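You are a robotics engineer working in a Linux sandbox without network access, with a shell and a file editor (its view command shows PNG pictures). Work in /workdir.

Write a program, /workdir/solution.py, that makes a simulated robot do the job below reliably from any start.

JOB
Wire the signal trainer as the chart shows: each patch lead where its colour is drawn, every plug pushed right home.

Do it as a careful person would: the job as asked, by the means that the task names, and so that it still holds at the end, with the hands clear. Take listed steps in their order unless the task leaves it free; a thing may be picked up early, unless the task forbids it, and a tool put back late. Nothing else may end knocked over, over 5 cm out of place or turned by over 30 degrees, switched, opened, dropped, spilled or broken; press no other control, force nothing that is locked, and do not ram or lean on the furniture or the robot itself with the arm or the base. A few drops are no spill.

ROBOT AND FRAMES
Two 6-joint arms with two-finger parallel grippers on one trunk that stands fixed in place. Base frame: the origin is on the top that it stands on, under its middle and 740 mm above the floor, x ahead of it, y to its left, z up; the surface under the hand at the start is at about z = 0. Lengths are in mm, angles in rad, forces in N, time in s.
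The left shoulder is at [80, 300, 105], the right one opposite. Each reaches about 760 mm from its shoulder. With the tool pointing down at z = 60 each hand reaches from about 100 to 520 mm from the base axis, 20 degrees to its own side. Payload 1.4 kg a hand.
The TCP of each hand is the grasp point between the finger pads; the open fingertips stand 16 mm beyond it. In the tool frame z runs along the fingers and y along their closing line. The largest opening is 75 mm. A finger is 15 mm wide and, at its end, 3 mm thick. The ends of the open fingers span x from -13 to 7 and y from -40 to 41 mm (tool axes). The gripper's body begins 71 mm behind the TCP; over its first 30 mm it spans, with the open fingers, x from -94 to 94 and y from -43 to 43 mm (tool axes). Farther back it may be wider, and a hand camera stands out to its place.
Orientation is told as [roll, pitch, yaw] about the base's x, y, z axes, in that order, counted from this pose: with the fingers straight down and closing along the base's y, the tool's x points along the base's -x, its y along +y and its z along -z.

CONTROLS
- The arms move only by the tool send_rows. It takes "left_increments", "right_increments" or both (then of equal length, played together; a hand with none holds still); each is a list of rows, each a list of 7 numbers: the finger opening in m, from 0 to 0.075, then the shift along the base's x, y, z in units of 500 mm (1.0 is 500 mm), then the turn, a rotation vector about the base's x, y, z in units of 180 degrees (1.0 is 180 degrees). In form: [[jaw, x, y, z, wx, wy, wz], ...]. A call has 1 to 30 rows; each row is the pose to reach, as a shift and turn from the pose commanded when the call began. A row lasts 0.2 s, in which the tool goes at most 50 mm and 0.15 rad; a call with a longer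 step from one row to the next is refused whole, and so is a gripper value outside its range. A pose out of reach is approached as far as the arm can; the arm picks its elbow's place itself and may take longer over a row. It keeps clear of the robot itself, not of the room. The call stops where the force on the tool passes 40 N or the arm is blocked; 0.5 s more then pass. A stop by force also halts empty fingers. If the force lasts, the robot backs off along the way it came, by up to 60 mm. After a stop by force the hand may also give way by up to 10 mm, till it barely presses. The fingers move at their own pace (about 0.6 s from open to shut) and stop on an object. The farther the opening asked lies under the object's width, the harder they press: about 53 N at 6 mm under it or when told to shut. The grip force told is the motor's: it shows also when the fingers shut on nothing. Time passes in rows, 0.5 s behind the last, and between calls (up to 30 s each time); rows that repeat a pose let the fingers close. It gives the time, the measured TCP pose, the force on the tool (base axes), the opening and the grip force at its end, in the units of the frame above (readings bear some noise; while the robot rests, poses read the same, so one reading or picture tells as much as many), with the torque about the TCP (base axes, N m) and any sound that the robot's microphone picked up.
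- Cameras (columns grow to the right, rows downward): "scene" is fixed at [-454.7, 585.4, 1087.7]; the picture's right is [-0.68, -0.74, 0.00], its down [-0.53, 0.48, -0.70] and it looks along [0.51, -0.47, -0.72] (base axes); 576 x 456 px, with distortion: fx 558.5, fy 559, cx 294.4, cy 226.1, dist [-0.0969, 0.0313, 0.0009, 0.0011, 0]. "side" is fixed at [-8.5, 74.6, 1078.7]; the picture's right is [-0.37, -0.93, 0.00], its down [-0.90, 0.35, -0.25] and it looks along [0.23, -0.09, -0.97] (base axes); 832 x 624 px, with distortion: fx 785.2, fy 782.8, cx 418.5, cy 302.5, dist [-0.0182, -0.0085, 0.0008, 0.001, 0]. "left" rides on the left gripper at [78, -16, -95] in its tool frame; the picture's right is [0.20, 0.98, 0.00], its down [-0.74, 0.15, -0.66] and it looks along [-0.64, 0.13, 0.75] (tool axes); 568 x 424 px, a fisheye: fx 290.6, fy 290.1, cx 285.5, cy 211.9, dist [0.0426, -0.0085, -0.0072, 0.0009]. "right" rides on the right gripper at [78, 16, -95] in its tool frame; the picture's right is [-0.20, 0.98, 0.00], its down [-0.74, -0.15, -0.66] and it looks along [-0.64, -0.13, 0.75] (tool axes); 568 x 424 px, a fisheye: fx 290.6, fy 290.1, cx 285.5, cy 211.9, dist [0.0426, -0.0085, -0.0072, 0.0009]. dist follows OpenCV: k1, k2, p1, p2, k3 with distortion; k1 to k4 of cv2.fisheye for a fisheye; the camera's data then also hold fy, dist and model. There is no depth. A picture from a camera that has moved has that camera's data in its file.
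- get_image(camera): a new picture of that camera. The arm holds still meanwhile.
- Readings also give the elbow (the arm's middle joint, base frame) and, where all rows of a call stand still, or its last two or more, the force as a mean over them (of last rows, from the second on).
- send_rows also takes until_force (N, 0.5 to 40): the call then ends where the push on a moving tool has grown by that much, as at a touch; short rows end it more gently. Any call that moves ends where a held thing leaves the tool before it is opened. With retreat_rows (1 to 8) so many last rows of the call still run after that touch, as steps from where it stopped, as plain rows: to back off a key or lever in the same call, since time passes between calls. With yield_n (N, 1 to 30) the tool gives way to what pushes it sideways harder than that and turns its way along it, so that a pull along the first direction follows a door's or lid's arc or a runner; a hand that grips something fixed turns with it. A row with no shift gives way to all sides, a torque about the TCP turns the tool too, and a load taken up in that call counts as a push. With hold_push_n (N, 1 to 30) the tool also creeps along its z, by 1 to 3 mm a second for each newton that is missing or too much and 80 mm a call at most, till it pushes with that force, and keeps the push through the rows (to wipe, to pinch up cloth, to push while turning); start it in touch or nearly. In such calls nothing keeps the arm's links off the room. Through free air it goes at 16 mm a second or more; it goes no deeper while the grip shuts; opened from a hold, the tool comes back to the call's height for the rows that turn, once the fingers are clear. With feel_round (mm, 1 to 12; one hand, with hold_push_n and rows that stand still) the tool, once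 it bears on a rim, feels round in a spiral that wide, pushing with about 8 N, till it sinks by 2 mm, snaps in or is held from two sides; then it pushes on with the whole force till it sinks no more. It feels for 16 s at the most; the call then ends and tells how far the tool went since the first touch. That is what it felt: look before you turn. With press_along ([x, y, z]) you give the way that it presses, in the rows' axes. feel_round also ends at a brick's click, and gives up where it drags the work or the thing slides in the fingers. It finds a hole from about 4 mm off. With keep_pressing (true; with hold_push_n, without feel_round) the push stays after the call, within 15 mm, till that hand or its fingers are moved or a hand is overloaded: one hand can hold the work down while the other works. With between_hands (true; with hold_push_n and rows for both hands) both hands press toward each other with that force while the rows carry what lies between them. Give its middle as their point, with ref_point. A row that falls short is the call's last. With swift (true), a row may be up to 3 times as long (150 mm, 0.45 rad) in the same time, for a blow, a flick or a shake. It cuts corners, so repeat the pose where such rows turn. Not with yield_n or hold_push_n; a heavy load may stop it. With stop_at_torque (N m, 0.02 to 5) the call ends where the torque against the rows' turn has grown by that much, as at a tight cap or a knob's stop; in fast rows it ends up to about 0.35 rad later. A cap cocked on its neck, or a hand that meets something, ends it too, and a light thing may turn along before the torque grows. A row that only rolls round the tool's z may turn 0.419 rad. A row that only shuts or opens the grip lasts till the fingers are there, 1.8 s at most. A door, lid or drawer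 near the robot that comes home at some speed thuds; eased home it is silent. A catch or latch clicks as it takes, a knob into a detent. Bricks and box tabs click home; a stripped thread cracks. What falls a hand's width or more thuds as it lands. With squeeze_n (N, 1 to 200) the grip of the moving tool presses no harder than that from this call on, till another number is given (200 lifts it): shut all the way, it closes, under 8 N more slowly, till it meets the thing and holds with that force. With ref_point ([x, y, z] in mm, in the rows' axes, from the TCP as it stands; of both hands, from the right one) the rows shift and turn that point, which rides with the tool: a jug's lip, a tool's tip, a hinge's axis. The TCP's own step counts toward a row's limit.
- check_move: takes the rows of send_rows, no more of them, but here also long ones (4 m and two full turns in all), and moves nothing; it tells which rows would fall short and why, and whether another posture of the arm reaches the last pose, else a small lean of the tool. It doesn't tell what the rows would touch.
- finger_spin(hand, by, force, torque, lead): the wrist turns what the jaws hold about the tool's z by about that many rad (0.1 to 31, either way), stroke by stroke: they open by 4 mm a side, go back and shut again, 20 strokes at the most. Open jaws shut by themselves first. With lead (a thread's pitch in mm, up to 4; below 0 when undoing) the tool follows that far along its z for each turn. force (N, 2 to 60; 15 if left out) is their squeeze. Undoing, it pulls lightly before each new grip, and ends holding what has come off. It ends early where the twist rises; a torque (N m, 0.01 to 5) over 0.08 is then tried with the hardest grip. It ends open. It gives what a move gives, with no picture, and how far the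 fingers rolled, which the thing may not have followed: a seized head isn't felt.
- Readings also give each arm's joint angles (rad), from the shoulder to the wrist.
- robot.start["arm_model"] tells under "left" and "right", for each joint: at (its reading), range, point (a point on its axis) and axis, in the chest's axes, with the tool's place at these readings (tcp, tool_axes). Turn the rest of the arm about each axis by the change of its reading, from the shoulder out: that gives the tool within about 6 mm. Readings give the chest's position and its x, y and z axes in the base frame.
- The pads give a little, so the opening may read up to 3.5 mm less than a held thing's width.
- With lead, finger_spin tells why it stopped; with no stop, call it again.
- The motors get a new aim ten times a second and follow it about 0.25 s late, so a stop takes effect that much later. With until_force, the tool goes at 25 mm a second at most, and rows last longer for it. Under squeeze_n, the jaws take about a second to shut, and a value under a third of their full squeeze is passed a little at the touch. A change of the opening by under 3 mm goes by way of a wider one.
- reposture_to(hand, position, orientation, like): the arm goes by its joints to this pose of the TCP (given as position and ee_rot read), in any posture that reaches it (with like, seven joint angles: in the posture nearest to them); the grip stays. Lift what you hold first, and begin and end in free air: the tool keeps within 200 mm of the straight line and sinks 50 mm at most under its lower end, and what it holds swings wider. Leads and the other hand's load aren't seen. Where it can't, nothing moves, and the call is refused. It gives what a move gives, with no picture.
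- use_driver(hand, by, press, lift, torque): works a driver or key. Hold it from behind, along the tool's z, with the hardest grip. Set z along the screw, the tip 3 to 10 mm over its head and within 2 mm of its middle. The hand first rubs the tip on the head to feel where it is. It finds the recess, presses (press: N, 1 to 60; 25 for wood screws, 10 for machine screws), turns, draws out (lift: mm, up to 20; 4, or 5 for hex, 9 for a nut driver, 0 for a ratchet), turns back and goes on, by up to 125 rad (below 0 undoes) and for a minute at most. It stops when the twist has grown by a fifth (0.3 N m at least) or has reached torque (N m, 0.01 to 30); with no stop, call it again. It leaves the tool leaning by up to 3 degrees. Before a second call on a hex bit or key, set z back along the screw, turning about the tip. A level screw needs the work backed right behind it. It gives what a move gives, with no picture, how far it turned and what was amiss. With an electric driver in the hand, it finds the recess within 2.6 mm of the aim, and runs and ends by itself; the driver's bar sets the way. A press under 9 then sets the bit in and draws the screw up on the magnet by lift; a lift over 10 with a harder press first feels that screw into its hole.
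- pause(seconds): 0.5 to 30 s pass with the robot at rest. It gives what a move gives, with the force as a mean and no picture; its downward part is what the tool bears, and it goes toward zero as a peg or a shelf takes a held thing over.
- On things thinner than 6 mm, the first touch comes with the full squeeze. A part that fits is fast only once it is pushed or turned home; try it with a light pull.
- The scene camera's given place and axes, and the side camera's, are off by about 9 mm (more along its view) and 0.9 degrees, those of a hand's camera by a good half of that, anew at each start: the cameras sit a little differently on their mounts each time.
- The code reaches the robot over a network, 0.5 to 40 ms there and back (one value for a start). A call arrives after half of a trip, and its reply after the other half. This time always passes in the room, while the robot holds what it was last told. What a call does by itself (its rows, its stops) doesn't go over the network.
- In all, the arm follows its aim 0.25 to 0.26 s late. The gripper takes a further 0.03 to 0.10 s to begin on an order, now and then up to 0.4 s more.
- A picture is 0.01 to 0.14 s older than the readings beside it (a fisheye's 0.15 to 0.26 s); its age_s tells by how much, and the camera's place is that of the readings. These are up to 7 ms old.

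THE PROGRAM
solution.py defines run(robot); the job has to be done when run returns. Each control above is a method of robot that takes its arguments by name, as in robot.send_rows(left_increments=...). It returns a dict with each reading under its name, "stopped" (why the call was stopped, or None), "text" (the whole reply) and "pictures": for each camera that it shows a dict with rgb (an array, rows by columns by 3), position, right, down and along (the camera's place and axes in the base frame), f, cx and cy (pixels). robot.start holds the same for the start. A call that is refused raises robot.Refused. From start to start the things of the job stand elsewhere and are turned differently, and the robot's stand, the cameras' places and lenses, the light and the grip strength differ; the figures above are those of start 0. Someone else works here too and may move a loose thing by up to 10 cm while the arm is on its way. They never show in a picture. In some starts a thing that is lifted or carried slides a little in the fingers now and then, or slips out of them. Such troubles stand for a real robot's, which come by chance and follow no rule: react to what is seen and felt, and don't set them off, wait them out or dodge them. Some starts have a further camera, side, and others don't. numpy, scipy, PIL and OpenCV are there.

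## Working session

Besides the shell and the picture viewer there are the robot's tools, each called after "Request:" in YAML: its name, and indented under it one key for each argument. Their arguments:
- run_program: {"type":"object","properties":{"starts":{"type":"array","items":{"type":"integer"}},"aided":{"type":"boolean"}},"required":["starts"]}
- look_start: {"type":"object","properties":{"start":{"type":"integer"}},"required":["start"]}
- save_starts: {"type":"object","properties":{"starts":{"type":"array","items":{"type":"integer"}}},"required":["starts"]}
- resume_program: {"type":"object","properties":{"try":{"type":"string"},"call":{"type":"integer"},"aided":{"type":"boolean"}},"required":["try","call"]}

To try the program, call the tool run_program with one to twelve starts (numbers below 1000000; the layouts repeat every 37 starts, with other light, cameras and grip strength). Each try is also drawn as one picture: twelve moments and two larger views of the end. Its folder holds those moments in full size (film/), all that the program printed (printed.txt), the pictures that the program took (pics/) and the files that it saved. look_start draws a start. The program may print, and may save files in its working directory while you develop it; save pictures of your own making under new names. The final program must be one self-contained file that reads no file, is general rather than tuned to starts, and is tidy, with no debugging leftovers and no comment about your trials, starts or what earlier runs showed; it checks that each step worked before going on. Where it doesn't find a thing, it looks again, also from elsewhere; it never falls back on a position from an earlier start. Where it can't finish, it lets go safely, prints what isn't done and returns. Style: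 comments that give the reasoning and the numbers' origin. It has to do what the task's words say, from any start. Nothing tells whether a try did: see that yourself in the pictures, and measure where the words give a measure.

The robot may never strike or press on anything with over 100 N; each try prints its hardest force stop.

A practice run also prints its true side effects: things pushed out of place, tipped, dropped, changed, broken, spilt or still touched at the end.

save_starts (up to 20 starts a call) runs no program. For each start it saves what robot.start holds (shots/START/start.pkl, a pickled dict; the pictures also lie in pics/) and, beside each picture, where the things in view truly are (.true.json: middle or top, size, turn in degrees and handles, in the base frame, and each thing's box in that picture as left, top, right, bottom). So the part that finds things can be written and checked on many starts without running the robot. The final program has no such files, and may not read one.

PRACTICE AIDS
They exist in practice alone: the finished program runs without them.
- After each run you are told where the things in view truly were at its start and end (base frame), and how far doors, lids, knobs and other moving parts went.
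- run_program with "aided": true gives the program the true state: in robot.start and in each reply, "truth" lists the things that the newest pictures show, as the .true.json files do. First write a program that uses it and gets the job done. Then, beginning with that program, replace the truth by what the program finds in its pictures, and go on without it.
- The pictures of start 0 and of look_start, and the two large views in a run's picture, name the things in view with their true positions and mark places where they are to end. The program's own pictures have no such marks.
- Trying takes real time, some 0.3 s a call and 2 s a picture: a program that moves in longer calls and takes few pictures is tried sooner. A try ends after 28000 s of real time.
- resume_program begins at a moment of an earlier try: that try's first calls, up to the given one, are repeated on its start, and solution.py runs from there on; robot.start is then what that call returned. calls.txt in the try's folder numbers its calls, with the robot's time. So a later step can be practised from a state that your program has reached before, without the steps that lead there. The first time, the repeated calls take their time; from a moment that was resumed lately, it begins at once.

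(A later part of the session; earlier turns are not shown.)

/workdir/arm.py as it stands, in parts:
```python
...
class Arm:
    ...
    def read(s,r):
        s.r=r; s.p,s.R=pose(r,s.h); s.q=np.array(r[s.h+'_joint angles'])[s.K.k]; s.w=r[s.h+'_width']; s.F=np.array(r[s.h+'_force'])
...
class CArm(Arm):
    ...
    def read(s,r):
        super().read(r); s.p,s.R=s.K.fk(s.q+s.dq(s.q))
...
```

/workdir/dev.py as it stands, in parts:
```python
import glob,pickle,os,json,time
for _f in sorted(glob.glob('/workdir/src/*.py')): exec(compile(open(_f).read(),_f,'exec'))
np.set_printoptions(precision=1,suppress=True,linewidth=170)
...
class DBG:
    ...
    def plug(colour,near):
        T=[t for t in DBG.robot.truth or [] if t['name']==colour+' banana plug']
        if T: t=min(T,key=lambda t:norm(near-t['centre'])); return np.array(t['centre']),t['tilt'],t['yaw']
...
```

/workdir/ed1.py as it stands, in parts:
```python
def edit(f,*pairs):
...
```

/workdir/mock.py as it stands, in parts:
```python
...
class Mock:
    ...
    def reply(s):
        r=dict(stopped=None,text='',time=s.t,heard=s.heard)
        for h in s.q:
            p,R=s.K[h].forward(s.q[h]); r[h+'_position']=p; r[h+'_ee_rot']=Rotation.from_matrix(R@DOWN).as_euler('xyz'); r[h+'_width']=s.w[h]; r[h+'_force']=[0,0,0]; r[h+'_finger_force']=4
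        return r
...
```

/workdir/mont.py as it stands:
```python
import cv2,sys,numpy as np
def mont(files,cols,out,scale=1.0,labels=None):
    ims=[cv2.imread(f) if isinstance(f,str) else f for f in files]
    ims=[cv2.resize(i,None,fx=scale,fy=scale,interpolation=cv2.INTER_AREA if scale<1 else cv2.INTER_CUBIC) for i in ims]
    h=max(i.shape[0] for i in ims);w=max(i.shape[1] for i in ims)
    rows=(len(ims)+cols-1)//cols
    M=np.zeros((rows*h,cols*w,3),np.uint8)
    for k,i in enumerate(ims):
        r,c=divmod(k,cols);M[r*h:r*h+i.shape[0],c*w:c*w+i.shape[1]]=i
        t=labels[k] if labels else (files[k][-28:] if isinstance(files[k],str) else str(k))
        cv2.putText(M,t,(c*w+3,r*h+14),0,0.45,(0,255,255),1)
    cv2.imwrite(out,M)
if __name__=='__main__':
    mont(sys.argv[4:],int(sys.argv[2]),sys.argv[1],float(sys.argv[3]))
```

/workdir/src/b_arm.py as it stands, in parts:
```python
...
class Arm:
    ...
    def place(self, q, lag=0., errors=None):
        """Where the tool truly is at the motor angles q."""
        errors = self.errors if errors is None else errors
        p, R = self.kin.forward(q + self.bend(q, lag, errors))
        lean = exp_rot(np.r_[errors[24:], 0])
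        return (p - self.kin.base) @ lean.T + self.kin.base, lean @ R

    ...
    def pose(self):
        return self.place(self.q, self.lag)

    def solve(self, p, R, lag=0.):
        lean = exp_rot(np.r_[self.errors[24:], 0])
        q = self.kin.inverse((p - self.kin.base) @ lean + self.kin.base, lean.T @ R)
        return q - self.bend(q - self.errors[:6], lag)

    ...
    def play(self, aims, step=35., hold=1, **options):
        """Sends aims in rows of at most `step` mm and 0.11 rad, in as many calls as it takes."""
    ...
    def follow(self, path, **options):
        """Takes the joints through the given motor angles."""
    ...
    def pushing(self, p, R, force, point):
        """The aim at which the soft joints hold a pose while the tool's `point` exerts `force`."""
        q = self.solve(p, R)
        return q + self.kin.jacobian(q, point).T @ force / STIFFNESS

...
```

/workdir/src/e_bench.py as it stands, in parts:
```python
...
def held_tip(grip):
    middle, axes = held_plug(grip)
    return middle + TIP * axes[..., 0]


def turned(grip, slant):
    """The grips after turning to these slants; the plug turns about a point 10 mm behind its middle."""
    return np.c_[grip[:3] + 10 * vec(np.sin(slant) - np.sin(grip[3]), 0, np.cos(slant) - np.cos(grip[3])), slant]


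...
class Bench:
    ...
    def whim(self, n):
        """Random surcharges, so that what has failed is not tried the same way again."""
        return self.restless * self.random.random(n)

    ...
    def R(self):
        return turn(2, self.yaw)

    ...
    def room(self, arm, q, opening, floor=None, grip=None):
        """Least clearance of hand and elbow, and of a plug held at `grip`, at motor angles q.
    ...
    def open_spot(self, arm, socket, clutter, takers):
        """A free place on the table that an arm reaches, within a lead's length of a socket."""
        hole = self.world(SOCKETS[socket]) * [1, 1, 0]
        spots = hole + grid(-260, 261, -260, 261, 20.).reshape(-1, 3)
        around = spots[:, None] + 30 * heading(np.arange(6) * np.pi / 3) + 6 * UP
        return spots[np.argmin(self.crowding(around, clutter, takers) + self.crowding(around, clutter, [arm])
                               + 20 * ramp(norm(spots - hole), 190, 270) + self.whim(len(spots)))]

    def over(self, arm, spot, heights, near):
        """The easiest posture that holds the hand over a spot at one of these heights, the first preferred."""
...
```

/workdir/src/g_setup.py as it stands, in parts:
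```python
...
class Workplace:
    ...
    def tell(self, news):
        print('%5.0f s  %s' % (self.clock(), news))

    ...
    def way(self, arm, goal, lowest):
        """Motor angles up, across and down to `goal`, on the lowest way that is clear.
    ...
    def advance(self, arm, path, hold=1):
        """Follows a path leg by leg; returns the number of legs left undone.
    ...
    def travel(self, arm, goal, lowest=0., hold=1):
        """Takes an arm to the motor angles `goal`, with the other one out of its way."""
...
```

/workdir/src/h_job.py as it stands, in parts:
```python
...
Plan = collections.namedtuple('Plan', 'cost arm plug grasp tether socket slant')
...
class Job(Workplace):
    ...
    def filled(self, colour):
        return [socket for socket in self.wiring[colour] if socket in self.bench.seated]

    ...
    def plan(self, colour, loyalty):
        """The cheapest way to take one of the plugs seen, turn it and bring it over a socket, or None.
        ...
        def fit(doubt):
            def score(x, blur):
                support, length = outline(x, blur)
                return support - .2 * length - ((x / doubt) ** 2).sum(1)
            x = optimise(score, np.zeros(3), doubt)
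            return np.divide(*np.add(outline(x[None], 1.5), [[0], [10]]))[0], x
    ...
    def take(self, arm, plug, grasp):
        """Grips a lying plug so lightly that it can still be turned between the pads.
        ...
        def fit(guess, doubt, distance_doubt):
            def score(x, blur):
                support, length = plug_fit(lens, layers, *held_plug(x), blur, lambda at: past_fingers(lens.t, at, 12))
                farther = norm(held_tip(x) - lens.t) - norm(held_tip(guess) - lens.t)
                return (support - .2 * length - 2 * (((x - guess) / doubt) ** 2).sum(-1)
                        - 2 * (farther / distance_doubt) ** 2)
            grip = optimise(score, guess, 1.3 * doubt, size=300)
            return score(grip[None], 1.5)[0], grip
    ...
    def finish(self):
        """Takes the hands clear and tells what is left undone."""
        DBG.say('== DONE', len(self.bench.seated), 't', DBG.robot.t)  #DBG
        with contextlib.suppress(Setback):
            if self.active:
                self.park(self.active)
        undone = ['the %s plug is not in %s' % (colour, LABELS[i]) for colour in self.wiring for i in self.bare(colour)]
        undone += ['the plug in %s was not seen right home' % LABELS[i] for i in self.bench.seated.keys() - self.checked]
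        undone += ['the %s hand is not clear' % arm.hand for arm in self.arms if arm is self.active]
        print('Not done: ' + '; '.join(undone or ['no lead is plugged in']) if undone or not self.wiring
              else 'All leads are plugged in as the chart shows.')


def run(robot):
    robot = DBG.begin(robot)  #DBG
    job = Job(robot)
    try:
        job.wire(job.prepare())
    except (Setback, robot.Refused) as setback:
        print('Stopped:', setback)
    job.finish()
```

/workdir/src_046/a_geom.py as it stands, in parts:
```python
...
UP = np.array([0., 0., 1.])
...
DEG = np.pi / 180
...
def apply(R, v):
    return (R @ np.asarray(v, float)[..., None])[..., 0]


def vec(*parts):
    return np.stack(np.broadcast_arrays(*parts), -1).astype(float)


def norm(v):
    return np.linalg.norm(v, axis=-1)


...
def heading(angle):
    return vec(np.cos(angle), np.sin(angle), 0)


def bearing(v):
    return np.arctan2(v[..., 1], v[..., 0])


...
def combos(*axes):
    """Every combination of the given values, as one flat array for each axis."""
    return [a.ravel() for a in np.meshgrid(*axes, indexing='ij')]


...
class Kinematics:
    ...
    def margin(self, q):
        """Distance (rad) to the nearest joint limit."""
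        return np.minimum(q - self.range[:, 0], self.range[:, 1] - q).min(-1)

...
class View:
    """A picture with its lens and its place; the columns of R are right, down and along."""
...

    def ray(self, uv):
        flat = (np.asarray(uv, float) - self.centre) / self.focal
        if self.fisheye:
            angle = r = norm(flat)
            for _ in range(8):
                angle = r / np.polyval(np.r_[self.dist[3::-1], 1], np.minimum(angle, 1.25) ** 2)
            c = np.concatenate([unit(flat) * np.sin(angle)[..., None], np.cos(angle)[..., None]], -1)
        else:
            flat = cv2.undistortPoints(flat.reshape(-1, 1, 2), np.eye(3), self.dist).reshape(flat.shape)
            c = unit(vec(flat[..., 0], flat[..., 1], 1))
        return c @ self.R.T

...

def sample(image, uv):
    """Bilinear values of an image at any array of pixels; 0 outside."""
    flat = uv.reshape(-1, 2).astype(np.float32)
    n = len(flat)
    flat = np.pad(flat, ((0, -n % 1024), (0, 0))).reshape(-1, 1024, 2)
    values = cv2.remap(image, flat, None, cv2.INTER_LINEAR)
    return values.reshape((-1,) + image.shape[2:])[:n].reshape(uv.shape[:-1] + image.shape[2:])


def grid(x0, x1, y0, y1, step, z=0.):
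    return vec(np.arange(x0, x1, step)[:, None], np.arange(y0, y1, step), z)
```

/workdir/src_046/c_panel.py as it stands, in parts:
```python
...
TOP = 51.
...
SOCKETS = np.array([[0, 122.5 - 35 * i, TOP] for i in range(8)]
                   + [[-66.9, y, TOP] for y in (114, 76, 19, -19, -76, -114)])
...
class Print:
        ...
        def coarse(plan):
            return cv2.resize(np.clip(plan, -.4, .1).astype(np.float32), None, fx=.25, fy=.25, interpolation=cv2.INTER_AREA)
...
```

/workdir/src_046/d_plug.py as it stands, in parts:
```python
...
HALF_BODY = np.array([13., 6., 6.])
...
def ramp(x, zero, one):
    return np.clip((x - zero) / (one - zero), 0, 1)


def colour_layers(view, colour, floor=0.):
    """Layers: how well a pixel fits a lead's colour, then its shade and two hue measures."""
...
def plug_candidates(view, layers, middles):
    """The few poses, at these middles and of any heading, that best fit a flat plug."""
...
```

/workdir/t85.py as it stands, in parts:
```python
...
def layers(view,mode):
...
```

```bash
cd /workdir; cat src/c_panel.py | sed -n 40,180p; cat src/f_chart.py; cat t75.py t45.py t87.py | head -90; sed -n 150,200p dev.py; cat res.sh
```

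```text
    spots = grid(*area, step, TOP)
    maps = {k: cv2.dilate(m, np.ones((int(6 / step),) * 2))
            for k, m in collar_maps(sample(view.rgb, view.project(spots)), step).items()}
    best = (0., 0., 0., 0.)
    for yaw in yaws:
        shifts = np.round(SOCKETS @ turn(2, yaw).T / step).astype(int)
        total = sum(np.roll(maps[k], -s[:2], (0, 1)) for s, k in zip(shifts, COLLARS))
        i = np.unravel_index(cv2.blur(total, (3, 3)).argmax(), total.shape)
        best = max(best, (total[i], *spots[i][:2], yaw))
    return best


def across(vectors, runs):
    return vectors - (vectors * runs).sum(-1, keepdims=True) * runs


def resect(view, points, pixels, scale, shift=25., twist=.08, guess=None, runs=0.):
    """The view moved so that the points fall on the pixels; errors over `scale` px count less.

    For a point on a line, `runs` gives the line's direction in the picture, in which it is free.
    """
    def moved(x):
        return view.at(view.t + x[:3] * shift, exp_rot(x[3:] * twist) @ view.R)

    def misfit(x):
        e = across(moved(x).project(points) - pixels, runs)
        size = norm(e)[:, None] / scale + 1e-9
        return np.r_[(e * np.sqrt(np.log1p(size * size)) / size).ravel() * 2 / scale, x]
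    guess = guess or view
    return moved(least_squares(misfit, np.r_[(guess.t - view.t) / shift, log_rot(guess.R @ view.R.T) / twist]).x)


def collar_centres(view, span):
    """Pixels of the collars whose rims are found within `span` mm of where `view` expects them."""
    out = heading(np.arange(32) * np.pi / 16)
    radii = COLLAR_RADIUS + np.arange(-span - 1, span + 1.01, .25)
    blue = sample(view.rgb[..., 2].astype(np.float32),
                  view.project(SOCKETS[:, None, None] + out[:, None] * radii[:, None]))
    slope = 4 * ndimage.gaussian_filter1d(np.log(blue + 40), 1.6, order=1, mode='nearest')[..., 4:-4]
    peak = slope.argmax(2)
    inner = np.clip(peak, 1, slope.shape[2] - 2)
    a, b, c = (np.take_along_axis(slope, (inner + j)[..., None], 2)[..., 0] for j in (-1, 0, 1))
    rim = radii[4:-4][inner] + .25 * np.clip(.5 * (a - c) / (a - 2 * b + c - 1e-9), -1, 1) - COLLAR_RADIUS
    model, found = out + UP, {}
    for i, seen in enumerate((peak == inner) & (b > .1)):
        weight = seen * 1.
        for scale in (1.5, 1, .6, .4, .3):
            x = np.linalg.lstsq(np.vstack([model * weight[:, None], UP]), np.r_[rim[i] * weight, 0], rcond=None)[0]
            weight = seen / (1 + ((rim[i] - model @ x) / scale) ** 2)
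        if (seen & (abs(rim[i] - model @ x) < .4)).sum() >= 20 and abs(x[2]) < .9:
            found[i] = view.project(SOCKETS[i] + x * [1, 1, 0])
    return found


def find_collars(view, reach):
    """Socket numbers and pixels, from a view (in the trainer's frame) up to `reach` mm off."""
    score, x, y, yaw = search_panel(view, (-100 - reach, 30 + reach, -150 - reach, 150 + reach), 1.,
                                    np.arange(-8, 8.1, 2) * DEG)
    if score < 2:
        return {}
    view = view.within(vec(x, y, 0), turn(2, yaw))
    spots = grid(-95, 30, -150, 150, 1., TOP)
    maps, found = collar_maps(sample(view.rgb, view.project(spots)), 1.), {}
    for i, k in enumerate(COLLARS):
        near = maps[k] * (norm(spots - SOCKETS[i]) < 12)
        if near.max() > .25:
            found[i] = view.project(spots[near > .9 * near.max()].mean(0))
    for scale, span in ((4., 3), (.7, 2)):
        if len(found) >= 4:
            view = resect(view, SOCKETS[list(found)], np.array(list(found.values())), scale)
            found = collar_centres(view, span)
    return {i: uv for i, uv in found.items() if norm(view.project(SOCKETS[i]) - uv) < 1.}


class Print:
    """The panel's lettering as the cameras saw it while bare: a landmark once plugs hide the collars."""
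    STEP, HALF = .5, 18                 # mm per pixel; pixels from a patch's middle to its edge

    def __init__(self, views):
        self.spots = grid(CASE[0, 0] - 15, CASE[1, 0] + 15, CASE[0, 1] - 15, CASE[1, 1] + 15, self.STEP, TOP)
        self.ink = np.ma.median(np.ma.stack([self.plan(view) for view in views]), 0).filled(0).astype(np.float32)
        flat = ((norm(self.spots[..., None, :2] - KNOBS).min(-1) > 24)
                & (box_distance(self.spots * [1, 1, .5], *CASE) < -9))
        corners = cv2.goodFeaturesToTrack(self.ink, 110, .02, 15, mask=flat.astype(np.uint8), blockSize=15)
        # Marks are (row, column, direction of the line that they lie on, if any).
        self.marks = [(i, j, 0 * UP) for j, i in corners[:, 0].astype(int)]
        slopes = [ndimage.uniform_filter(slope ** 2, 2 * self.HALF) for slope in np.gradient(self.ink)]
        for axis in (0, 1):
            line = (flat & (slopes[axis] < .2 * slopes[1 - axis]) & (self.ink < -.05)
                    & (self.ink == ndimage.minimum_filter1d(self.ink, 9, 1 - axis)))
            self.marks += [(*at, np.eye(3)[axis]) for at in np.argwhere(line) if at[axis] % self.HALF == 0]

    def plan(self, view, spots=None):
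        uv = view.project(self.spots if spots is None else spots)
        shade = np.log(sample(view.rgb.min(-1).astype(np.float32), uv) + 25)
        seen = (sample(view.sight, uv) > .9).astype(np.float32)
        return np.ma.array(smooth(shade, .8) - smooth(shade * seen, 10) / (smooth(seen, 10) + 1e-6), mask=seen == 0)

    def matches(self, view, reach, lines):
        """Points of the print, the pixels at which they show within `reach` mm of the expected,
        and how their lines run there."""
        plan, found = self.plan(view).filled(0).astype(np.float32), []
        a, b = self.HALF, self.HALF + int(reach / self.STEP)
        for i, j, run in self.marks:
            window = plan[i - b:i + b + 1, j - b:j + b + 1]
            score = cv2.matchTemplate(window, self.ink[i - a:i + a + 1, j - a:j + a + 1], cv2.TM_CCOEFF_NORMED)
            score -= (np.tensordot(run[:2], np.indices(score.shape) - b + a, 1) / 20) ** 2
            u, v = np.unravel_index(score.argmax(), score.shape)
            if score[u, v] > .75 and 0 < min(u, v) and max(u, v) < len(score) - 1 and (lines or not run.any()):
                low, high = score[[u - 1, u], [v, v - 1]], score[[u + 1, u], [v, v + 1]]
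                peak = [u, v] + .5 * (low - high) / (low + high - 2 * score[u, v] - 1e-9)
                shown = view.project(self.spots[i, j] + vec(*(peak - b + a) * self.STEP, 0) + np.outer([0, 1], run))
                found.append(np.r_[self.spots[i, j], shown[0], unit(shown[1] - shown[0])])
        return np.split(np.reshape(found, (-1, 7)), [3, 5], 1)

    def search(self, view, reach=120):
        """The view moved over the panel, by up to `reach` mm and 24 degrees, to where the print fits best."""
        def coarse(plan):
            return cv2.resize(np.clip(plan, -.4, .1).astype(np.float32), None, fx=.25, fy=.25, interpolation=cv2.INTER_AREA)
        low, high = self.spots[0, 0] - reach, self.spots[-1, -1] + reach
        plan, ink = coarse(self.plan(view, grid(low[0], high[0], low[1], high[1], self.STEP, TOP)).filled(0)), coarse(self.ink)
        fits, step = [], 4 * self.STEP
        for yaw in np.arange(-24, 24.1, 1.5) * DEG:
            spots = grid(low[0], high[0], low[1], high[1], step) @ turn(2, yaw).T
            score = cv2.matchTemplate(sample(plan, (spots - low)[..., 1::-1] / step), ink - ink.mean(), cv2.TM_CCORR)
            fits.append((score.max(), yaw, np.unravel_index(score.argmax(), score.shape)))
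        _, yaw, shift = max(fits)
        return view.within(turn(2, yaw) @ vec(*np.multiply(shift, step) - reach, 0), turn(2, yaw))

    def register(self, view):
        """A view (in the trainer's frame) moved to where it truly was, or None if too little shows."""
        moved = view
        for reach, scale in ((12, 2.), (3.5, .8), (2, .5)):
            points, pixels, runs = self.matches(moved, reach, reach < 4)    # some lines lie only 7 mm apart
            if len(points) > 2:
                moved = resect(view, points, pixels, scale, 4., .015, moved, runs)
        fits, corner = norm(across(moved.project(points) - pixels, runs)) < 1, ~runs.any(1)
        return moved if (fits & corner).sum() >= max(6 - (fits & ~corner).sum() / 2, 2) else None


# ---------------------------------------------------------------- the chart

# The chart draws the panel 1.153 times its size. Spots on it are told (up the face, to the left)
# from the middle of the drawing, which is 160 mm above the table.
DOTS = SOCKETS[:, :2] * 1.153 + [37, 0]
CHART_MIDDLE = 160.
# The chart's inks, as parts of the paper's brightness.
INKS = {'red': (.9, .25, .25), 'yellow': (1.1, .9, .27), 'blue': (.27, .45, .9),
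        'green': (.23, .58, .33), 'white': (1.1, 1.1, 1.1), 'black': (.24, .24, .25)}


def on_chart(pose, spots):
    """Base-frame points of spots, for poses of the chart: middle (3), yaw, lean, roll."""
    face = vec(0, spots[..., 1], spots[..., 0])
    points = face.reshape(-1, 3) @ inv(plug_axes(pose)) + pose[..., None, :3]
    return points.reshape(pose.shape[:-1] + face.shape)


def circle(radius, n):
    return radius * heading((np.arange(n) + .5) * 2 * np.pi / n)[:, :2]


def find_chart(bench, view):
    """The chart's pose in one view, from the pattern of its dots, and their mean contrast."""
    ink = np.dstack([smooth(np.log(view.rgb.min(-1) + np.float32(10)), .8), view.sight])

    def score(poses, blur):
        # Every dot has a dark or coloured rim that ends 9 mm from its middle.
        n = 5 if blur > 2.5 else 10
        spots = DOTS[:, None, None] + np.array([circle(7.5 - blur, n), circle(10 + blur, n)])
        values = sample(ink, view.project(on_chart(poses, spots)))
        contrast = np.clip(values[..., 1, :, 0] - values[..., 0, :, 0], 0, .6).mean(-1)
        return ((contrast * (values[..., 1].min((-1, -2)) > .9)).mean(-1)
                - .01 * (((poses[:, 4:] - [CHART_LEAN, 0]) / [.06, .03]) ** 2).sum(-1))
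    x, y, z, yaw = combos(np.arange(130, 330, 8.), np.arange(-130, 131, 5.), CHART_MIDDLE + np.arange(-12, 13, 6),
                          np.array([-12, -4, 4, 12]) * DEG)
    poses = np.c_[bench.world(vec(x, y, z)), vec(bench.yaw + yaw, CHART_LEAN, 0)]
    rough = np.concatenate([score(part, 3.) for part in np.array_split(poses, 8)])
    fits = np.array([optimise(score, poses[i], [8, 4, 6, .07, .04, .02], rounds=20, size=300)
                     for i in np.argsort(-rough)[:4]])
    return fits[score(fits, .7).argmax()], score(fits, .7).max()


def chart_foot(sights):
    """Middle and yaw of the foot of the chart's face, as fits (pose, view) pairs together."""
    def pose(x):
        return np.r_[x, CHART_LEAN, 0]
    x = least_squares(lambda x: np.concatenate([
        (view.project(on_chart(pose(x), DOTS)) - view.project(on_chart(seen, DOTS))).ravel()
        for seen, view in sights]), sights[0][0][:4], x_scale=[1, 1, 1, .01]).x
    return on_chart(pose(x), np.array([-x[2] / np.cos(CHART_LEAN), 0])), x[3]


def read_chart(sights):
    """{colour: (socket, socket)} as drawn, or None unless every lead is plain to read."""
    step, corner = 1.5, np.array([-70., -180.])
    spots, sheets = grid(corner[0], 65, corner[1], 180, step)[..., :2], []
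    for pose, view in sights:
        uv = view.project(on_chart(pose, spots))
        sheet, seen = sample(view.rgb.astype(np.float32), uv), sample(view.sight, uv) > .9
        paper = smooth(cv2.morphologyEx(smooth(sheet, 1), cv2.MORPH_CLOSE, np.ones((19, 19))), 3)
        sheets.append(np.ma.array(sheet / (paper + 1), mask=np.dstack([~seen] * 3)))
    sheet = np.ma.median(np.ma.stack(sheets), 0).filled(9).astype(np.float32)

    def colours(spots):
        return sample(sheet, ((spots - corner) / step)[..., ::-1])

    def match(spots, ink):
        return ramp(norm(colours(spots) - ink), .5, .2).mean(-1)
    if colours(DOTS[:, None] + circle(6, 6)).max() > 2:     # a dot shows in no view
        return None
    lines = DOTS[:, None, None] + np.linspace(.2, .8, 13)[:, None] * (DOTS - DOTS[:, None])[:, :, None]
    wiring = {}
    for colour, ink in INKS.items():
        # A plug fills its dot to the middle, where a free socket is drawn with a dark hole.
        dots = np.minimum(match(DOTS[:, None] + circle(1, 3), ink), match(DOTS[:, None] + circle(4.5, 6), ink))
        pairs = np.triu(np.minimum.outer(dots, dots) * (1 + match(lines, ink)), 1)
        second, best = np.argsort(pairs, None)[-2:]
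        DBG.read.append((round(pairs.flat[best], 2), round(pairs.flat[second], 2)))  #DBG
        if pairs.flat[best] < .6 or pairs.flat[second] > .75 * pairs.flat[best]:
            return None
        wiring[colour] = tuple(int(i) for i in np.unravel_index(best, pairs.shape))
    return wiring if len({i for pair in wiring.values() for i in pair}) == 2 * len(wiring) else None
from mock import *
def T(name,f):
    t=time.time(); n=DBG.robot.n; t0=M.t
    try: r=f()
    except Setback as e: r=e
    print(name,repr(r)[:80],'calls',DBG.robot.n-n,'sim %.0f cpu %.1f'%(M.t-t0,time.time()-t))
for run,st in (('044_start48',11),('044_start39',2)):
    ck=sorted(int(f.split('_')[-1][:-4]) for f in glob.glob(f'/workdir/runs/{run}/ck_*'))[-1]
    W,M=mocked(run,ck,st); b=W.bench; print(run,b.seated,len(W.workers))
    heap = vec(-15 if len(W.workers) == 1 else -67, 0, TOP)
    print(sorted(W.wiring, key=lambda colour: (GREYS.index(colour) if colour in GREYS else -1, norm(SOCKETS[list(W.wiring[colour])] - heap).sum())))
    W.colour='yellow'; W.crossed[3]='red'
    for k in range(3): T('wring',lambda:W.wring(3)); print(np.array(W.wrung['red'])/DEG)
    T('unblock',lambda:W.unblock(3))
    M.heard='snap'; b.seated[3]='yellow'
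    T('reseat',lambda:W.reseat(3)); T('recover',W.recover)
    os.system('grep -a "WRING\|BUG\|EXAM" log.txt')
from mock import *
W,M=mocked('036_start13',291,13); b=W.bench; print(b.seated); arm=W.workers[0]
import traceback
def T(name,f):
    t=time.time(); n=DBG.robot.n; t0=M.t
    try: r=f()
    except Setback as e: r=e
    print(name,repr(r)[:80],'calls',DBG.robot.n-n,'sim %.0f cpu %.1f'%(M.t-t0,time.time()-t))
W.colour='yellow'
T('locate',W.locate_trainer)
T('examine',lambda:W.examine({3:'yellow'})); b.seated[3]='yellow'
for k in range(4): T('unhook',lambda:W.unhook(arm,k))
M.heard='snap'
T('reseat',lambda:W.reseat(3)); T('recover',W.recover); b.seated.pop(3,None)
W.examine=lambda s:[]
T('rehang',lambda:W.rehang('yellow')); T('recover',W.recover)
W.colour='red'; T('connect',lambda:W.connect('red')); T('recover',W.recover); T('finish',W.finish)
from mock import *
d='/workdir/runs/045_start77'
ck=sorted(int(f.split('_')[-1][:-4]) for f in glob.glob(d+'/ck_*'))[-1]
R=[r for r in records(d) if r[1]=='view' and r[0] in (734,738,745,624,618,621)]
W,M=mocked('045_start77',ck,3); b=W.bench; W.colour='white'; arm=W.workers[-1]
V=[unslim(r[2]) for r in R]
for r,v in zip(R,V): print(r[0],[show(W,f) for f in W.plugs_in(v,'white')])
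F=W.plugs_in(V[-1],'white',V[-2]); print([show(W,f) for f in F])
W.seen['white']=F; t=time.time(); p=W.plan('white',1); print(p and (p.cost,p.grasp.cost),time.time()-t)
g=b.any_grasp(arm,F[0]); print(g.cost)
plug=Sighting(.8,np.r_[b.world(vec(-220,-100,6)),1.,0,0],True,0.,lambda p:np.zeros(p.shape[:-1]))
for a in np.arange(6):
    plug.pose[3]=a; W.seen['white']=[plug]; t=time.time(); p=W.plan('white',1); print(a,p and (round(p.cost,1),round(p.grasp.grip[3]/DEG)),round(time.time()-t,1))
    if p and a in(0,3):
        W.failures['white']=5*(a==0)
        try:
            W.hover(arm,plug,p.grasp); W.take(arm,plug,p.grasp); arm.tether=p.tether; print(W.pivot(arm,p.slant))
        except Setback as e: print(e)
        W.recover()
    return upgrade(W)
Sighting.__new__.__defaults__=(0.,None)
Plan.__new__=staticmethod(lambda c,*a:tuple.__new__(c,a[:7]))

CAP=2500
class Cap(BaseException): pass
_run=run
def run(robot):
    try: _run(robot)
    except Cap: pass
import traceback
def _guard(f):
    def g(self,*a):
        try: return f(self,*a)
        except (Setback,LookupError,ValueError): raise
        except Exception:
            DBG.say('BUG',traceback.format_exc()[-900:]); raise Setback('bug')
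    return g
for _n in ('connect','rehang','reseat','examine','locate_trainer','wring','unblock'): setattr(Job,_n,_guard(getattr(Job,_n)))
def upgrade(W):
    b=W.bench
    if not hasattr(W,'tried'):
        W.tried=collections.defaultdict(list); W.tangled=set(); W.proud=None; W.taken=None; W.recent=collections.deque(maxlen=10); W.shaken=False
        b.twists={}; W.edges=[(vec(e[0],e[1],0),e[2]) for e in b.edges]; W.place_trainer(*b.t[:2],b.yaw)
        for a in W.arms: a.kin.range[2,0]=.6
    if not hasattr(W,'wrung'): W.wrung={c:[0.] for c in HUES}; W.crossed={}; W.blocked=set()
    if not hasattr(W,'checked'): W.checked=set(); W.mended=collections.Counter()
    if isinstance(W.print.marks,np.ndarray):
        P=W.print; Q=Print.__new__(Print); Q.plan=lambda v:np.ma.array(P.ink); Print.__init__(Q,[0]); del Q.plan; W.print=Q
    return W
#!/bin/bash
# usage: res.sh run call [python lines]   (no args: whole run)
if [ -z "$1" ]; then printf "import sys\nsys.path.insert(0,'/workdir')\nfrom dev import *\n" > /workdir/solution.py; exit; fi
cat > /workdir/solution.py <<F
import sys
sys.path.insert(0,'/workdir')
from dev import *
def run(robot):
    W=DBG.load(robot,'/workdir/runs/$1/ck_$2.pkl')
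    for a in W.arms: a.tether=None
    ${3:-W.connect_all()}
F
```

```bash
cd /workdir; grep -l "\] BUG" runs/04[4-6]*/log.txt | head; cat > src/0_head.py <<'E'
"""Wires the signal trainer as its chart shows.

The fixed cameras find the trainer, and the hand cameras calibrate the soft arms on its sockets
and read the chart. A lying plug is then gripped lightly, turned upright between the fingers by
pushing its pin against the trainer's side, carried over its socket and pressed in till it snaps.
At the end every plug is looked at from the side, and one that sits on a cable is seated anew.

Lengths are in mm, angles in rad and forces in N.
"""
E
cat > build.py <<'E'
import glob,sys,ast,builtins
def source(): return ''.join(l for f in sorted(glob.glob('/workdir/src/*.py')) for l in open(f) if not l.rstrip().endswith('#DBG'))
def lint(s):
    tree=ast.parse(s); assert 'DBG' not in s
    top={n.id for st in tree.body if not isinstance(st,(ast.FunctionDef,ast.ClassDef)) for n in ast.walk(st) if isinstance(n,ast.Name) and isinstance(n.ctx,ast.Store)}
    top|={st.name for st in tree.body if isinstance(st,(ast.FunctionDef,ast.ClassDef))}|{a.asname or a.name for st in tree.body if isinstance(st,(ast.Import,ast.ImportFrom)) for a in st.names}
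    loads={n.id for n in ast.walk(tree) if isinstance(n,ast.Name) and isinstance(n.ctx,ast.Load)}; attrs={n.attr for n in ast.walk(tree) if isinstance(n,ast.Attribute) and isinstance(n.ctx,ast.Load)}
    print('unused top',top-loads-{'run'})
    print('unused attrs',{n.attr for n in ast.walk(tree) if isinstance(n,ast.Attribute) and isinstance(n.ctx,ast.Store)}-attrs)
    for c in tree.body:
        for f in (c.body if isinstance(c,ast.ClassDef) else [c]):
            if isinstance(f,ast.FunctionDef):
                if f is not c and f.name not in attrs and f.name[0]!='_': print('unused method',f.name)
                st={n.id for n in ast.walk(f) if isinstance(n,ast.Name) and isinstance(n.ctx,ast.Store)}|{a.arg for a in ast.walk(f) if isinstance(a,ast.arg)}|{n.name for n in ast.walk(f) if isinstance(n,(ast.FunctionDef,ast.ExceptHandler)) and n is not f and n.name}
                ld={n.id for n in ast.walk(f) if isinstance(n,ast.Name) and isinstance(n.ctx,ast.Load)}
                if st-ld-{'_','self'}: print('unused in',f.name,st-ld-{'_','self'})
                if ld-st-top-set(dir(builtins)): print('UNDEFINED in',f.name,ld-st-top-set(dir(builtins)))
    print('lines',s.count('\n'),'longest',max(map(len,s.splitlines())))
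if __name__=='__main__':
    s=source(); lint(s); open('/workdir/solution.py','w').write(s)
E
python3 - <<'E'
s=open('dev.py').read()
s=s.replace("for _f in sorted(glob.glob('/workdir/src/*.py')): exec(","for _f in ['/workdir/solution.py'] if os.environ.get('STRIP') else sorted(glob.glob('/workdir/src/*.py')): exec(")
s=s.replace("    if not hasattr(W,'wrung')","    if not hasattr(W,'unplugged'):\n        W.unplugged=False\n        for a in W.arms: a.pops=0\n    if not hasattr(W,'wrung')")
open('dev.py','w').write(s)
E
python3 build.py
```

```text
unused top set()
unused attrs set()
unused method on_plane
lines 2539 longest 132
```

```bash
cd /workdir; grep -n "\.ray(\|on_plane" src/*.py | head; awk 'length>120{print FILENAME":"FNR": "$0}' src/*.py | grep -v "#DBG" | cut -c1-175; for t in t75 t45 t87; do STRIP=1 timeout 250 python3 $t.py 2>&1 | tail -22 | cut -c1-170; done
```

```text
src/a_geom.py:211:    def on_plane(self, uv, z):
src/a_geom.py:212:        ray = self.ray(uv)
src/b_arm.py:103:         self.stopped = self.reply['stopped'] or 'out of reach' in self.reply['text'] and abs(self.lag).max() > .1 and 'out of reach'
src/c_panel.py:158:             return cv2.resize(np.clip(plan, -.4, .1).astype(np.float32), None, fx=.25, fy=.25, interpolation=cv2.INTER_AREA)
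src/c_panel.py:160:         plan, ink = coarse(self.plan(view, grid(low[0], high[0], low[1], high[1], self.STEP, TOP)).filled(0)), coarse(self.ink)
src/d_plug.py:231:     points = SOCKETS[socket] + np.array([[0, 2, 4], [16, 20, 24]])[..., None, None] * UP + 3 * heading(np.arange(6) * np.pi / 3)
src/e_bench.py:292:             laid = plug._replace(pose=np.r_[spots[best[i], :2], 6, plug.pose[3] + yaw[best[i]], 0, 0], floor=0., sure=False)
src/e_bench.py:309:         p = spot * [1, 1, 0] - short[:, None] * heading(bearing(spot - arm.kin.base)) + np.array(heights)[rank, None] * UP
src/e_bench.py:335:         p = (spot - 2 * heading(push))[:, None] + (TOP - low[:, None] + 9 * part)[..., None] * UP - apply(R, held_tip(grips))
src/e_bench.py:337:         cost = (self.cost(arm, arm.solve(p[:, ::2], R[:, ::2]), 12, wanted=6, tether=tether) + (norm(spot - near) / 140) ** 2
src/e_bench.py:349:         side, slant = combos(bearing(arm.kin.base - hole) + np.arange(-120, 121, 10) * DEG if sides is None else sides, slants)
src/g_setup.py:120:             if not self.advance(arm, self.way(arm, path[0], 0)) and self.bench.room(arm, np.linspace(*path, 9), 40).min() > 0:
src/g_setup.py:283:             arm = self.active if self.active in self.workers and attempt < 5 else self.workers[attempt % len(self.workers)]
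src/h_job.py:67:             sights = [(v, colour_layers(v, colour, floor) * np.dstack([v.sight] + [v.sight * 0 + 1] * 3)) for v in views]
src/h_job.py:73:             starts += [(start, floor, sights) for start in (plug_candidates(*sights[0], middles) if len(middles) else ())]
src/h_job.py:83:                 both = max((fit_plug(sights, pose + np.r_[lift * ray / ray[2], 0, 0, 0], floor, 1.) for lift in (0, 8, 20)),
src/h_job.py:92:         found = [plug for i, plug in enumerate(found) if all(norm(plug.pose[:3] - o.pose[:3]) > 11.5 for o in found[:i])]
src/h_job.py:168:                                 plans.append(Plan(extra + grasp.cost + pivot + insertion, arm, plug, grasp, tether, socket, slant))
src/h_job.py:208:         self.travel(arm, arm.solve(p + 30 * UP + aside[np.argmax(np.minimum(room.min(1), 9) - norm(aside) / 20)], R), hold=2)
src/h_job.py:231:         if quality < np.interp(norm(x[:2]), [6, 9], [.5, .75]) * plug.quality or norm(x[:2]) > 16 or abs(x[2]) > 25 * DEG:
src/h_job.py:308:             if abs(roll - present) > 8 * DEG and arm.kin.margin(q) > .02 and self.bench.room(arm, q, 22, plug.floor) > -2:
src/h_job.py:357:                 arm.play([arm.pushing(p[i], R[i], force * push, tips[i]) + leads[i] for i in stage], step=6, touching=True)
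src/h_job.py:406:         far = max((fit(guess, np.array([3.5, .7, 3.5, 8 * DEG]), 4.) for guess in turned(before, np.arange(-60, 101, 20) * DEG)),
src/h_job.py:506:         seats = {i: seat_of(seat_fit(placed, layers, i, colour), self.bench.twists.get(i, 0.)) for i, colour in sockets.items()}
src/h_job.py:555:             arm.follow(arm.solve(np.array([spots[0], far, far, spots[0]]) + height * UP - tip, R), step=9, touching=True)
src/h_job.py:861:                 p, R = (taken.p, taken.R) if taken else arm.place(self.bench.over(arm, self.open_spot(arm), (45, 60), arm.q))
src/h_job.py:947:         undone += ['the plug in %s was not seen right home' % LABELS[i] for i in self.bench.seated.keys() - self.checked]
  106 s  the plug in OUT 1 stands proud; seating it anew
  120 s  sweeping the socket clear
  142 s  the yellow plug is in OUT 1
reseat None calls 24 sim 39 cpu 0.9
recover None calls 3 sim 3 cpu 0.0
044_start39 {11: 'green', 2: 'green', 8: 'yellow', 9: 'blue', 6: 'blue', 7: 'black', 13: 'black', 12: 'white', 5: 'white', 10: 'red', 0: 'red'} 2
['green', 'red', 'yellow', 'blue', 'black', 'white']
 2178 s  turning the red plug in SENSOR +, whose cable lies on OUT 1
wring None calls 21 sim 33 cpu 2.6
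[  0. 120.]
 2133 s  turning the red plug in SENSOR +, whose cable lies on OUT 1
wring None calls 18 sim 28 cpu 2.4
[  0. 120. 210.]
 2133 s  turning the red plug in SENSOR +, whose cable lies on OUT 1
wring None calls 18 sim 28 cpu 2.4
[  0. 120. 210. 300.]
unblock None calls 10 sim 12 cpu 0.6
 2133 s  the plug in OUT 1 stands proud; seating it anew
 2133 s  sweeping the socket clear
 2133 s  the yellow plug is in OUT 1
reseat None calls 24 sim 37 cpu 0.9
recover None calls 3 sim 3 cpu 0.0
{11: 'green', 2: 'green', 8: 'yellow', 3: 'yellow'}
locate None calls 13 sim 14 cpu 1.7
examine [] calls 9 sim 11 cpu 0.5
unhook None calls 4 sim 5 cpu 0.0
unhook None calls 4 sim 5 cpu 0.0
unhook None calls 4 sim 7 cpu 0.0
unhook None calls 4 sim 8 cpu 0.0
   50 s  the plug in OUT 1 stands proud; seating it anew
   63 s  sweeping the socket clear
   87 s  the yellow plug is in OUT 1
reseat None calls 25 sim 40 cpu 0.8
recover None calls 3 sim 4 cpu 0.0
   94 s  laying the yellow lead out anew
rehang Setback('the plug turned in the fingers') calls 27 sim 32 cpu 2.3
recover None calls 7 sim 8 cpu 1.5
connect Lost('no loose red plug was found') calls 68 sim 74 cpu 5.2
recover None calls 3 sim 2 cpu 0.0
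Not done: the red plug is not in 24 V; the red plug is not in SENSOR +; the yellow plug is not in OUT 1; the yellow plug is not in MOTOR +; the blue plug is not in COM 1;
finish None calls 5 sim 5 cpu 0.0
734 ['q0.74 [-86  21  57] -83']
738 ['q0.80 [-86  20  58] -85 d1 r21']
745 ['q0.71 [-88  22  61] -81 d16 r18']
['q0.62! [-88  21  61] -83 d4 r26']
None 0.21597862243652344
2.593234535101406
0 (np.float64(2.6), -50) 0.6
False
1 (np.float64(3.5), 60) 0.6
2 (np.float64(2.9), 65) 0.4
3 (np.float64(11.6), 100) 0.4
the plug lies badly in the fingers
4 (np.float64(7.8), 80) 0.7
5 (np.float64(3.5), -55) 0.7
```

```bash
cd /workdir; python3 - <<'E'
from ed1 import edit
s=open('src/a_geom.py').read(); a=s.index('\n    def ray(self, uv):'); b=s.index('\n\ndef sample(')
old=s[a:b]; open('src/a_geom.py','w').write(s[:a]+s[b:])
open('dev.py','a').write('class _V:'+old+'View.ray=_V.ray; View.on_plane=_V.on_plane\n')
edit('b_arm.py',("        self.stopped = self.reply['stopped'] or 'out of reach' in self.reply['text'] and abs(self.lag).max() > .1 and 'out of reach'\n",
"        beyond_reach = 'out of reach' in self.reply['text'] and abs(self.lag).max() > .1\n        self.stopped = self.reply['stopped'] or ('out of reach' if beyond_reach else None)\n"))
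edit('c_panel.py',("            return cv2.resize(np.clip(plan, -.4, .1).astype(np.float32), None, fx=.25, fy=.25, interpolation=cv2.INTER_AREA)\n",
"            plan = np.clip(plan, -.4, .1).astype(np.float32)\n            return cv2.resize(plan, None, fx=.25, fy=.25, interpolation=cv2.INTER_AREA)\n"),
("        plan, ink = coarse(self.plan(view, grid(low[0], high[0], low[1], high[1], self.STEP, TOP)).filled(0)), coarse(self.ink)\n        fits, step = [], 4 * self.STEP\n",
"        plan = coarse(self.plan(view, grid(low[0], high[0], low[1], high[1], self.STEP, TOP)).filled(0))\n        ink, fits, step = coarse(self.ink), [], 4 * self.STEP\n"))
edit('d_plug.py',("    points = SOCKETS[socket] + np.array([[0, 2, 4], [16, 20, 24]])[..., None, None] * UP + 3 * heading(np.arange(6) * np.pi / 3)\n",
"    heights = np.array([[0, 2, 4], [16, 20, 24]])       # at its foot and at its head\n    points = SOCKETS[socket] + heights[..., None, None] * UP + 3 * heading(np.arange(6) * np.pi / 3)\n"))
edit('e_bench.py',("            laid = plug._replace(pose=np.r_[spots[best[i], :2], 6, plug.pose[3] + yaw[best[i]], 0, 0], floor=0., sure=False)\n",
"            pose = np.r_[spots[best[i], :2], HALF_BODY[2], plug.pose[3] + yaw[best[i]], 0, 0]\n            laid = plug._replace(pose=pose, floor=0., sure=False)\n"),
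("        p = spot * [1, 1, 0] - short[:, None] * heading(bearing(spot - arm.kin.base)) + np.array(heights)[rank, None] * UP\n",
"        p = vec(spot[0], spot[1], np.take(heights, rank)) - short[:, None] * heading(bearing(spot - arm.kin.base))\n"),
("        p = (spot - 2 * heading(push))[:, None] + (TOP - low[:, None] + 9 * part)[..., None] * UP - apply(R, held_tip(grips))\n",
"        tips = (spot - 2 * heading(push))[:, None] + (TOP - low[:, None] + 9 * part)[..., None] * UP\n        p = tips - apply(R, held_tip(grips))\n"),
("wanted=6, tether=tether) + (norm(spot - near) / 140) ** 2\n                + abs(skew) * 2 + ramp(dip, 50 * DEG, 35 * DEG) ** 2 + 1.5 * (low < 30) + self.whim(len(p)))",
"wanted=6, tether=tether)\n                + (norm(spot - near) / 140) ** 2 + abs(skew) * 2 + ramp(dip, 50 * DEG, 35 * DEG) ** 2\n                + 1.5 * (low < 30) + self.whim(len(p)))"),
("        side, slant = combos(bearing(arm.kin.base - hole) + np.arange(-120, 121, 10) * DEG if sides is None else sides, slants)\n",
"        if sides is None:\n            sides = bearing(arm.kin.base - hole) + np.arange(-120, 121, 10) * DEG\n        side, slant = combos(sides, slants)\n"))
edit('g_setup.py',("            if not self.advance(arm, self.way(arm, path[0], 0)) and self.bench.room(arm, np.linspace(*path, 9), 40).min() > 0:\n",
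"            caught = self.advance(arm, self.way(arm, path[0], 0))\n            if not caught and self.bench.room(arm, np.linspace(*path, 9), 40).min() > 0:\n"),
("            arm = self.active if self.active in self.workers and attempt < 5 else self.workers[attempt % len(self.workers)]\n",
"            keep = self.active in self.workers and attempt < 5\n            arm = self.active if keep else self.workers[attempt % len(self.workers)]\n"))
edit('h_job.py',
("            sights = [(v, colour_layers(v, colour, floor) * np.dstack([v.sight] + [v.sight * 0 + 1] * 3)) for v in views]\n",
"            sights = [(v, colour_layers(v, colour, floor)) for v in views]\n            for v, layers in sights:\n                layers[..., 0] *= v.sight\n"),
("            starts += [(start, floor, sights) for start in (plug_candidates(*sights[0], middles) if len(middles) else ())]\n",
"            if len(middles):\n                starts += [(start, floor, sights) for start in plug_candidates(*sights[0], middles)]\n"),
("floor, 1.) for lift in (0, 8, 20)),\n                           key=lambda fit: fit[1])","floor, 1.)\n                            for lift in (0, 8, 20)), key=lambda fit: fit[1])"),
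("enumerate(found) if all(norm(plug.pose[:3] - o.pose[:3]) > 11.5 for o in found[:i])]","enumerate(found)\n                 if all(norm(plug.pose[:3] - other.pose[:3]) > 11.5 for other in found[:i])]"),
("                                plans.append(Plan(extra + grasp.cost + pivot + insertion, arm, plug, grasp, tether, socket, slant))\n",
"                                cost = extra + grasp.cost + pivot + insertion\n                                plans.append(Plan(cost, arm, plug, grasp, tether, socket, slant))\n"),
("        self.travel(arm, arm.solve(p + 30 * UP + aside[np.argmax(np.minimum(room.min(1), 9) - norm(aside) / 20)], R), hold=2)\n",
"        best = np.argmax(np.minimum(room.min(1), 9) - norm(aside) / 20)\n        self.travel(arm, arm.solve(p + 30 * UP + aside[best], R), hold=2)\n"),
("        if quality < np.interp(norm(x[:2]), [6, 9], [.5, .75]) * plug.quality or norm(x[:2]) > 16 or abs(x[2]) > 25 * DEG:\n",
"        shift = norm(x[:2])\n        if quality < np.interp(shift, [6, 9], [.5, .75]) * plug.quality or shift > 16 or abs(x[2]) > 25 * DEG:\n"),
("            if abs(roll - present) > 8 * DEG and arm.kin.margin(q) > .02 and self.bench.room(arm, q, 22, plug.floor) > -2:\n",
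"            if (abs(roll - present) > 8 * DEG and arm.kin.margin(q) > .02\n                    and self.bench.room(arm, q, 22, plug.floor) > -2):\n"),
("                arm.play([arm.pushing(p[i], R[i], force * push, tips[i]) + leads[i] for i in stage], step=6, touching=True)\n",
"                aims = [arm.pushing(p[i], R[i], force * push, tips[i]) + leads[i] for i in stage]\n                arm.play(aims, step=6, touching=True)\n"),
("4.) for guess in turned(before, np.arange(-60, 101, 20) * DEG)),\n                  key=lambda fit: fit[0])","4.)\n                   for guess in turned(before, np.arange(-60, 101, 20) * DEG)), key=lambda fit: fit[0])"),
("self.bench.twists.get(i, 0.)) for i, colour in sockets.items()}","self.bench.twists.get(i, 0.))\n                 for i, colour in sockets.items()}"),
("            arm.follow(arm.solve(np.array([spots[0], far, far, spots[0]]) + height * UP - tip, R), step=9, touching=True)\n",
"            stroke = np.array([spots[0], far, far, spots[0]]) + height * UP\n            arm.follow(arm.solve(stroke - tip, R), step=9, touching=True)\n"),
("                p, R = (taken.p, taken.R) if taken else arm.place(self.bench.over(arm, self.open_spot(arm), (45, 60), arm.q))\n",
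"                p, R = ((taken.p, taken.R) if taken\n                        else arm.place(self.bench.over(arm, self.open_spot(arm), (45, 60), arm.q)))\n"),
("LABELS[i] for i in self.bench.seated.keys() - self.checked]","LABELS[i]\n                   for i in self.bench.seated.keys() - self.checked]"),
("""        print('Not done: ' + '; '.join(undone or ['no lead is plugged in']) if undone or not self.wiring
              else 'All leads are plugged in as the chart shows.')""",
"""        undone += ['no lead is plugged in'] * (not self.wiring)
        self.tell('not done: ' + '; '.join(undone) if undone else 'all leads are plugged in as the chart shows')"""),
("        print('Stopped:', setback)","        job.tell('stopped: %s' % setback)"))
E
python3 build.py; cat t89.py | head -30; timeout 300 python3 t89.py 2>&1 | tail -40 | cut -c1-170
```

```text
unused top set()
unused attrs set()
lines 2546 longest 120
from dev import *
import re,sys
for d in sorted(glob.glob('runs/04[456]_start*')):
    L=open(d+'/log.txt',errors='ignore').read().split('\n'); R=None
    for i,l in enumerate(L):
        m=re.match(r'\[(\d+)\] == REHANG (\w+)',l)
        if m:
            R=R or [r for r in records(d) if r[1]=='view']; n=int(m.group(1)); c=m.group(2); at=None
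            why=[x for x in L[:i] if 'SETBACK' in x][-1].split('SETBACK')[1][:28]
            for r in [r for r in R if n-130<r[0]<n+25]:
                for t in r[2].truth or []:
                    if t['name']==c+' banana plug':
                        p=(np.array(t['centre'])-r[3])@turn(2,r[4])
                        if not(norm(SOCKETS[:,:2]-p[:2]).min()<7 and 58<p[2]<65 and t['tilt']<8): at=(p.round().astype(int).tolist(),t['tilt'])
            after=[re.sub(r'== |SETBACK |\[.*?\] ','',x)[:30] for x in L[i+1:] if re.search('SETBACK|== SEATED|== MOVE',x)][:4]
            dist=norm(R[0][3]+turn(2,R[0][4])@MIDDLE-[80,-300,51])
            print(d[5:].replace('_start',':'),n,c,why,at,'d%.0f'%dist,after)
044:37 768 white  the white plug lies where t ([-118, -149, 7], 85) d360 ['SEATED white 12', 'no clear way for the right arm', 'SEATED white 12', 'SEATED white 5']
044:37 921 white  no clear way for the right  ([-78, -239, 6], 90) d360 ['SEATED white 12', 'SEATED white 5']
044:39 382 red  no clear way for the right  ([-203, 121, 6], 90) d370 ['SEATED red 10', 'the plug was not gripped by it', 'no clear way for the left arm', 'SEATED yellow 
044:39 1174 red  the plug gave way in the fi ([-194, 53, 8], 90) d370 ['SEATED red 10', 'SEATED red 0', 'the plug turned in the fingers', 'the plug was not gripped by it'
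044:40 545 black  the black plug lies where t ([24, -218, 6], 90) d258 ['SEATED black 7', 'SEATED black 13', 'SEATED white 12', 'the fingers came down on somet']
044:46 986 black  the plug slipped from the f None d345 ['the right arm was held up on i', 'SEATED black 13', 'MOVE black right cost 2.78 7.9', 'the plug was not gripped 
044:46 1529 black  the black plug lies where t None d345 ['the right arm was held up on i', 'the plug was not gripped by it', 'SEATED white 12']
044:58 1153 white  the plug was not gripped by ([-170, -75, 6], 90) d363 ['the lead is caught', 'SEATED white 12', 'MOVE white left cost 1.34 4.94', 'the plug gave way in
044:61 818 white  no loose white plug was fou ([-133, -108, 56], 89) d235 ['SEATED white 12', 'MOVE white right cost 0.59 3.4', 'the plug slipped from the fing', 'SEATED 
045:38 862 white  the white plug lies where t ([-133, -134, 6], 90) d375 ['the plug turned in the fingers', 'the cable holds the hand back', 'SEATED white 12', 'MOVE whit
045:41 924 black  the plug was not gripped by None d179 ['the lead is caught', 'SEATED black 13', 'the plug was not gripped by it', 'the plug slipped from the fing']
045:41 1392 white  the right arm was held up o ([-50, -76, 60], 1) d179 ['SEATED white 12', 'the plug slipped from the fing', 'the right arm was held up on i', 'SEATED wh
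045:77 745 white  no loose white plug was fou ([19, -3, 63], 63) d245 ['no loose white plug was found', 'no loose white plug was found', 'no loose white plug was found', 
045:95 1525 white  the plug was not gripped by ([-151, -47, 8], 90) d375 ['SEATED white 12']
045:98 895 white  no loose white plug was fou ([-100, -119, 56], 88) d227 ['SEATED white 12', 'the plug did not turn upright', 'SEATED white 5']
046:114 510 black  the black plug lies where t ([26, -219, 6], 90) d234 ['SEATED black 7', 'SEATED black 13', 'SEATED white 12', 'the right arm was held up on i']
046:132 814 white  the white plug lies where t ([-112, -162, 17], 49) d380 ['SEATED white 12', 'the plug was not gripped by it', 'SEATED white 5', 'SEATED red 10']
046:44 787 white  the white plug lies where t ([-57, -74, 60], 1) d271 ['SEATED white 12', 'the plug did not go into socke', 'the plug was not gripped by it', 'the plug s
046:44 1113 white  the plug was not gripped by ([-57, -74, 60], 0) d271 ['the plug slipped from the fing', 'SEATED white 12', 'MOVE white right cost 7.88 17.', 'the plug 
046:49 391 green  no loose green plug was fou ([-62, -160, 9], 90) d256 ['SEATED green 11', 'the plug did not go into socke', 'SEATED green 11', 'SEATED green 2']
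046:49 650 green  the plug did not go into so ([-84, -182, 8], 90) d256 ['SEATED green 11', 'SEATED green 2', 'SEATED yellow 8', 'SEATED yellow 3']
046:49 1523 white  no loose white plug was fou ([-53, -35, 60], 82) d256 ['SEATED white 12', 'the plug did not go into socke']
046:57 387 red  the red plug lies where the ([-131, 53, 8], 79) d338 ['SEATED red 10', 'SEATED red 0', 'SEATED blue 9', 'SEATED blue 6']
046:57 733 black  the black plug lies where t None d338 ['SEATED black 7', 'the fingers came down on somet', 'MOVE black right cost 0.91 5.0', 'SEATED black 13']
046:63 246 green  the plug was not gripped by ([-200, -138, 11], 67) d232 ['SEATED green 11', 'SEATED green 2', 'SEATED yellow 8', 'SEATED yellow 3']
046:63 1303 green  no loose green plug was fou ([-54, -21, 69], 11) d232 ['the right arm was held up on i', 'the plug did not go into socke', 'no loose green plug was fou
046:78 725 black  the black plug lies where t None d203 ['SEATED black 7', 'SEATED black 13', 'SEATED white 12', 'no loose white plug was found']
046:78 1040 white  no loose white plug was fou ([-50, -76, 60], 1) d203 ['the lead is caught', 'MOVE white right cost 0.74 3.8', 'the plug was not gripped by it', 'the pl
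046:78 1485 white  no loose white plug was fou ([-51, -76, 61], 1) d203 ['the lead is caught', 'the plug did not go into socke']
```

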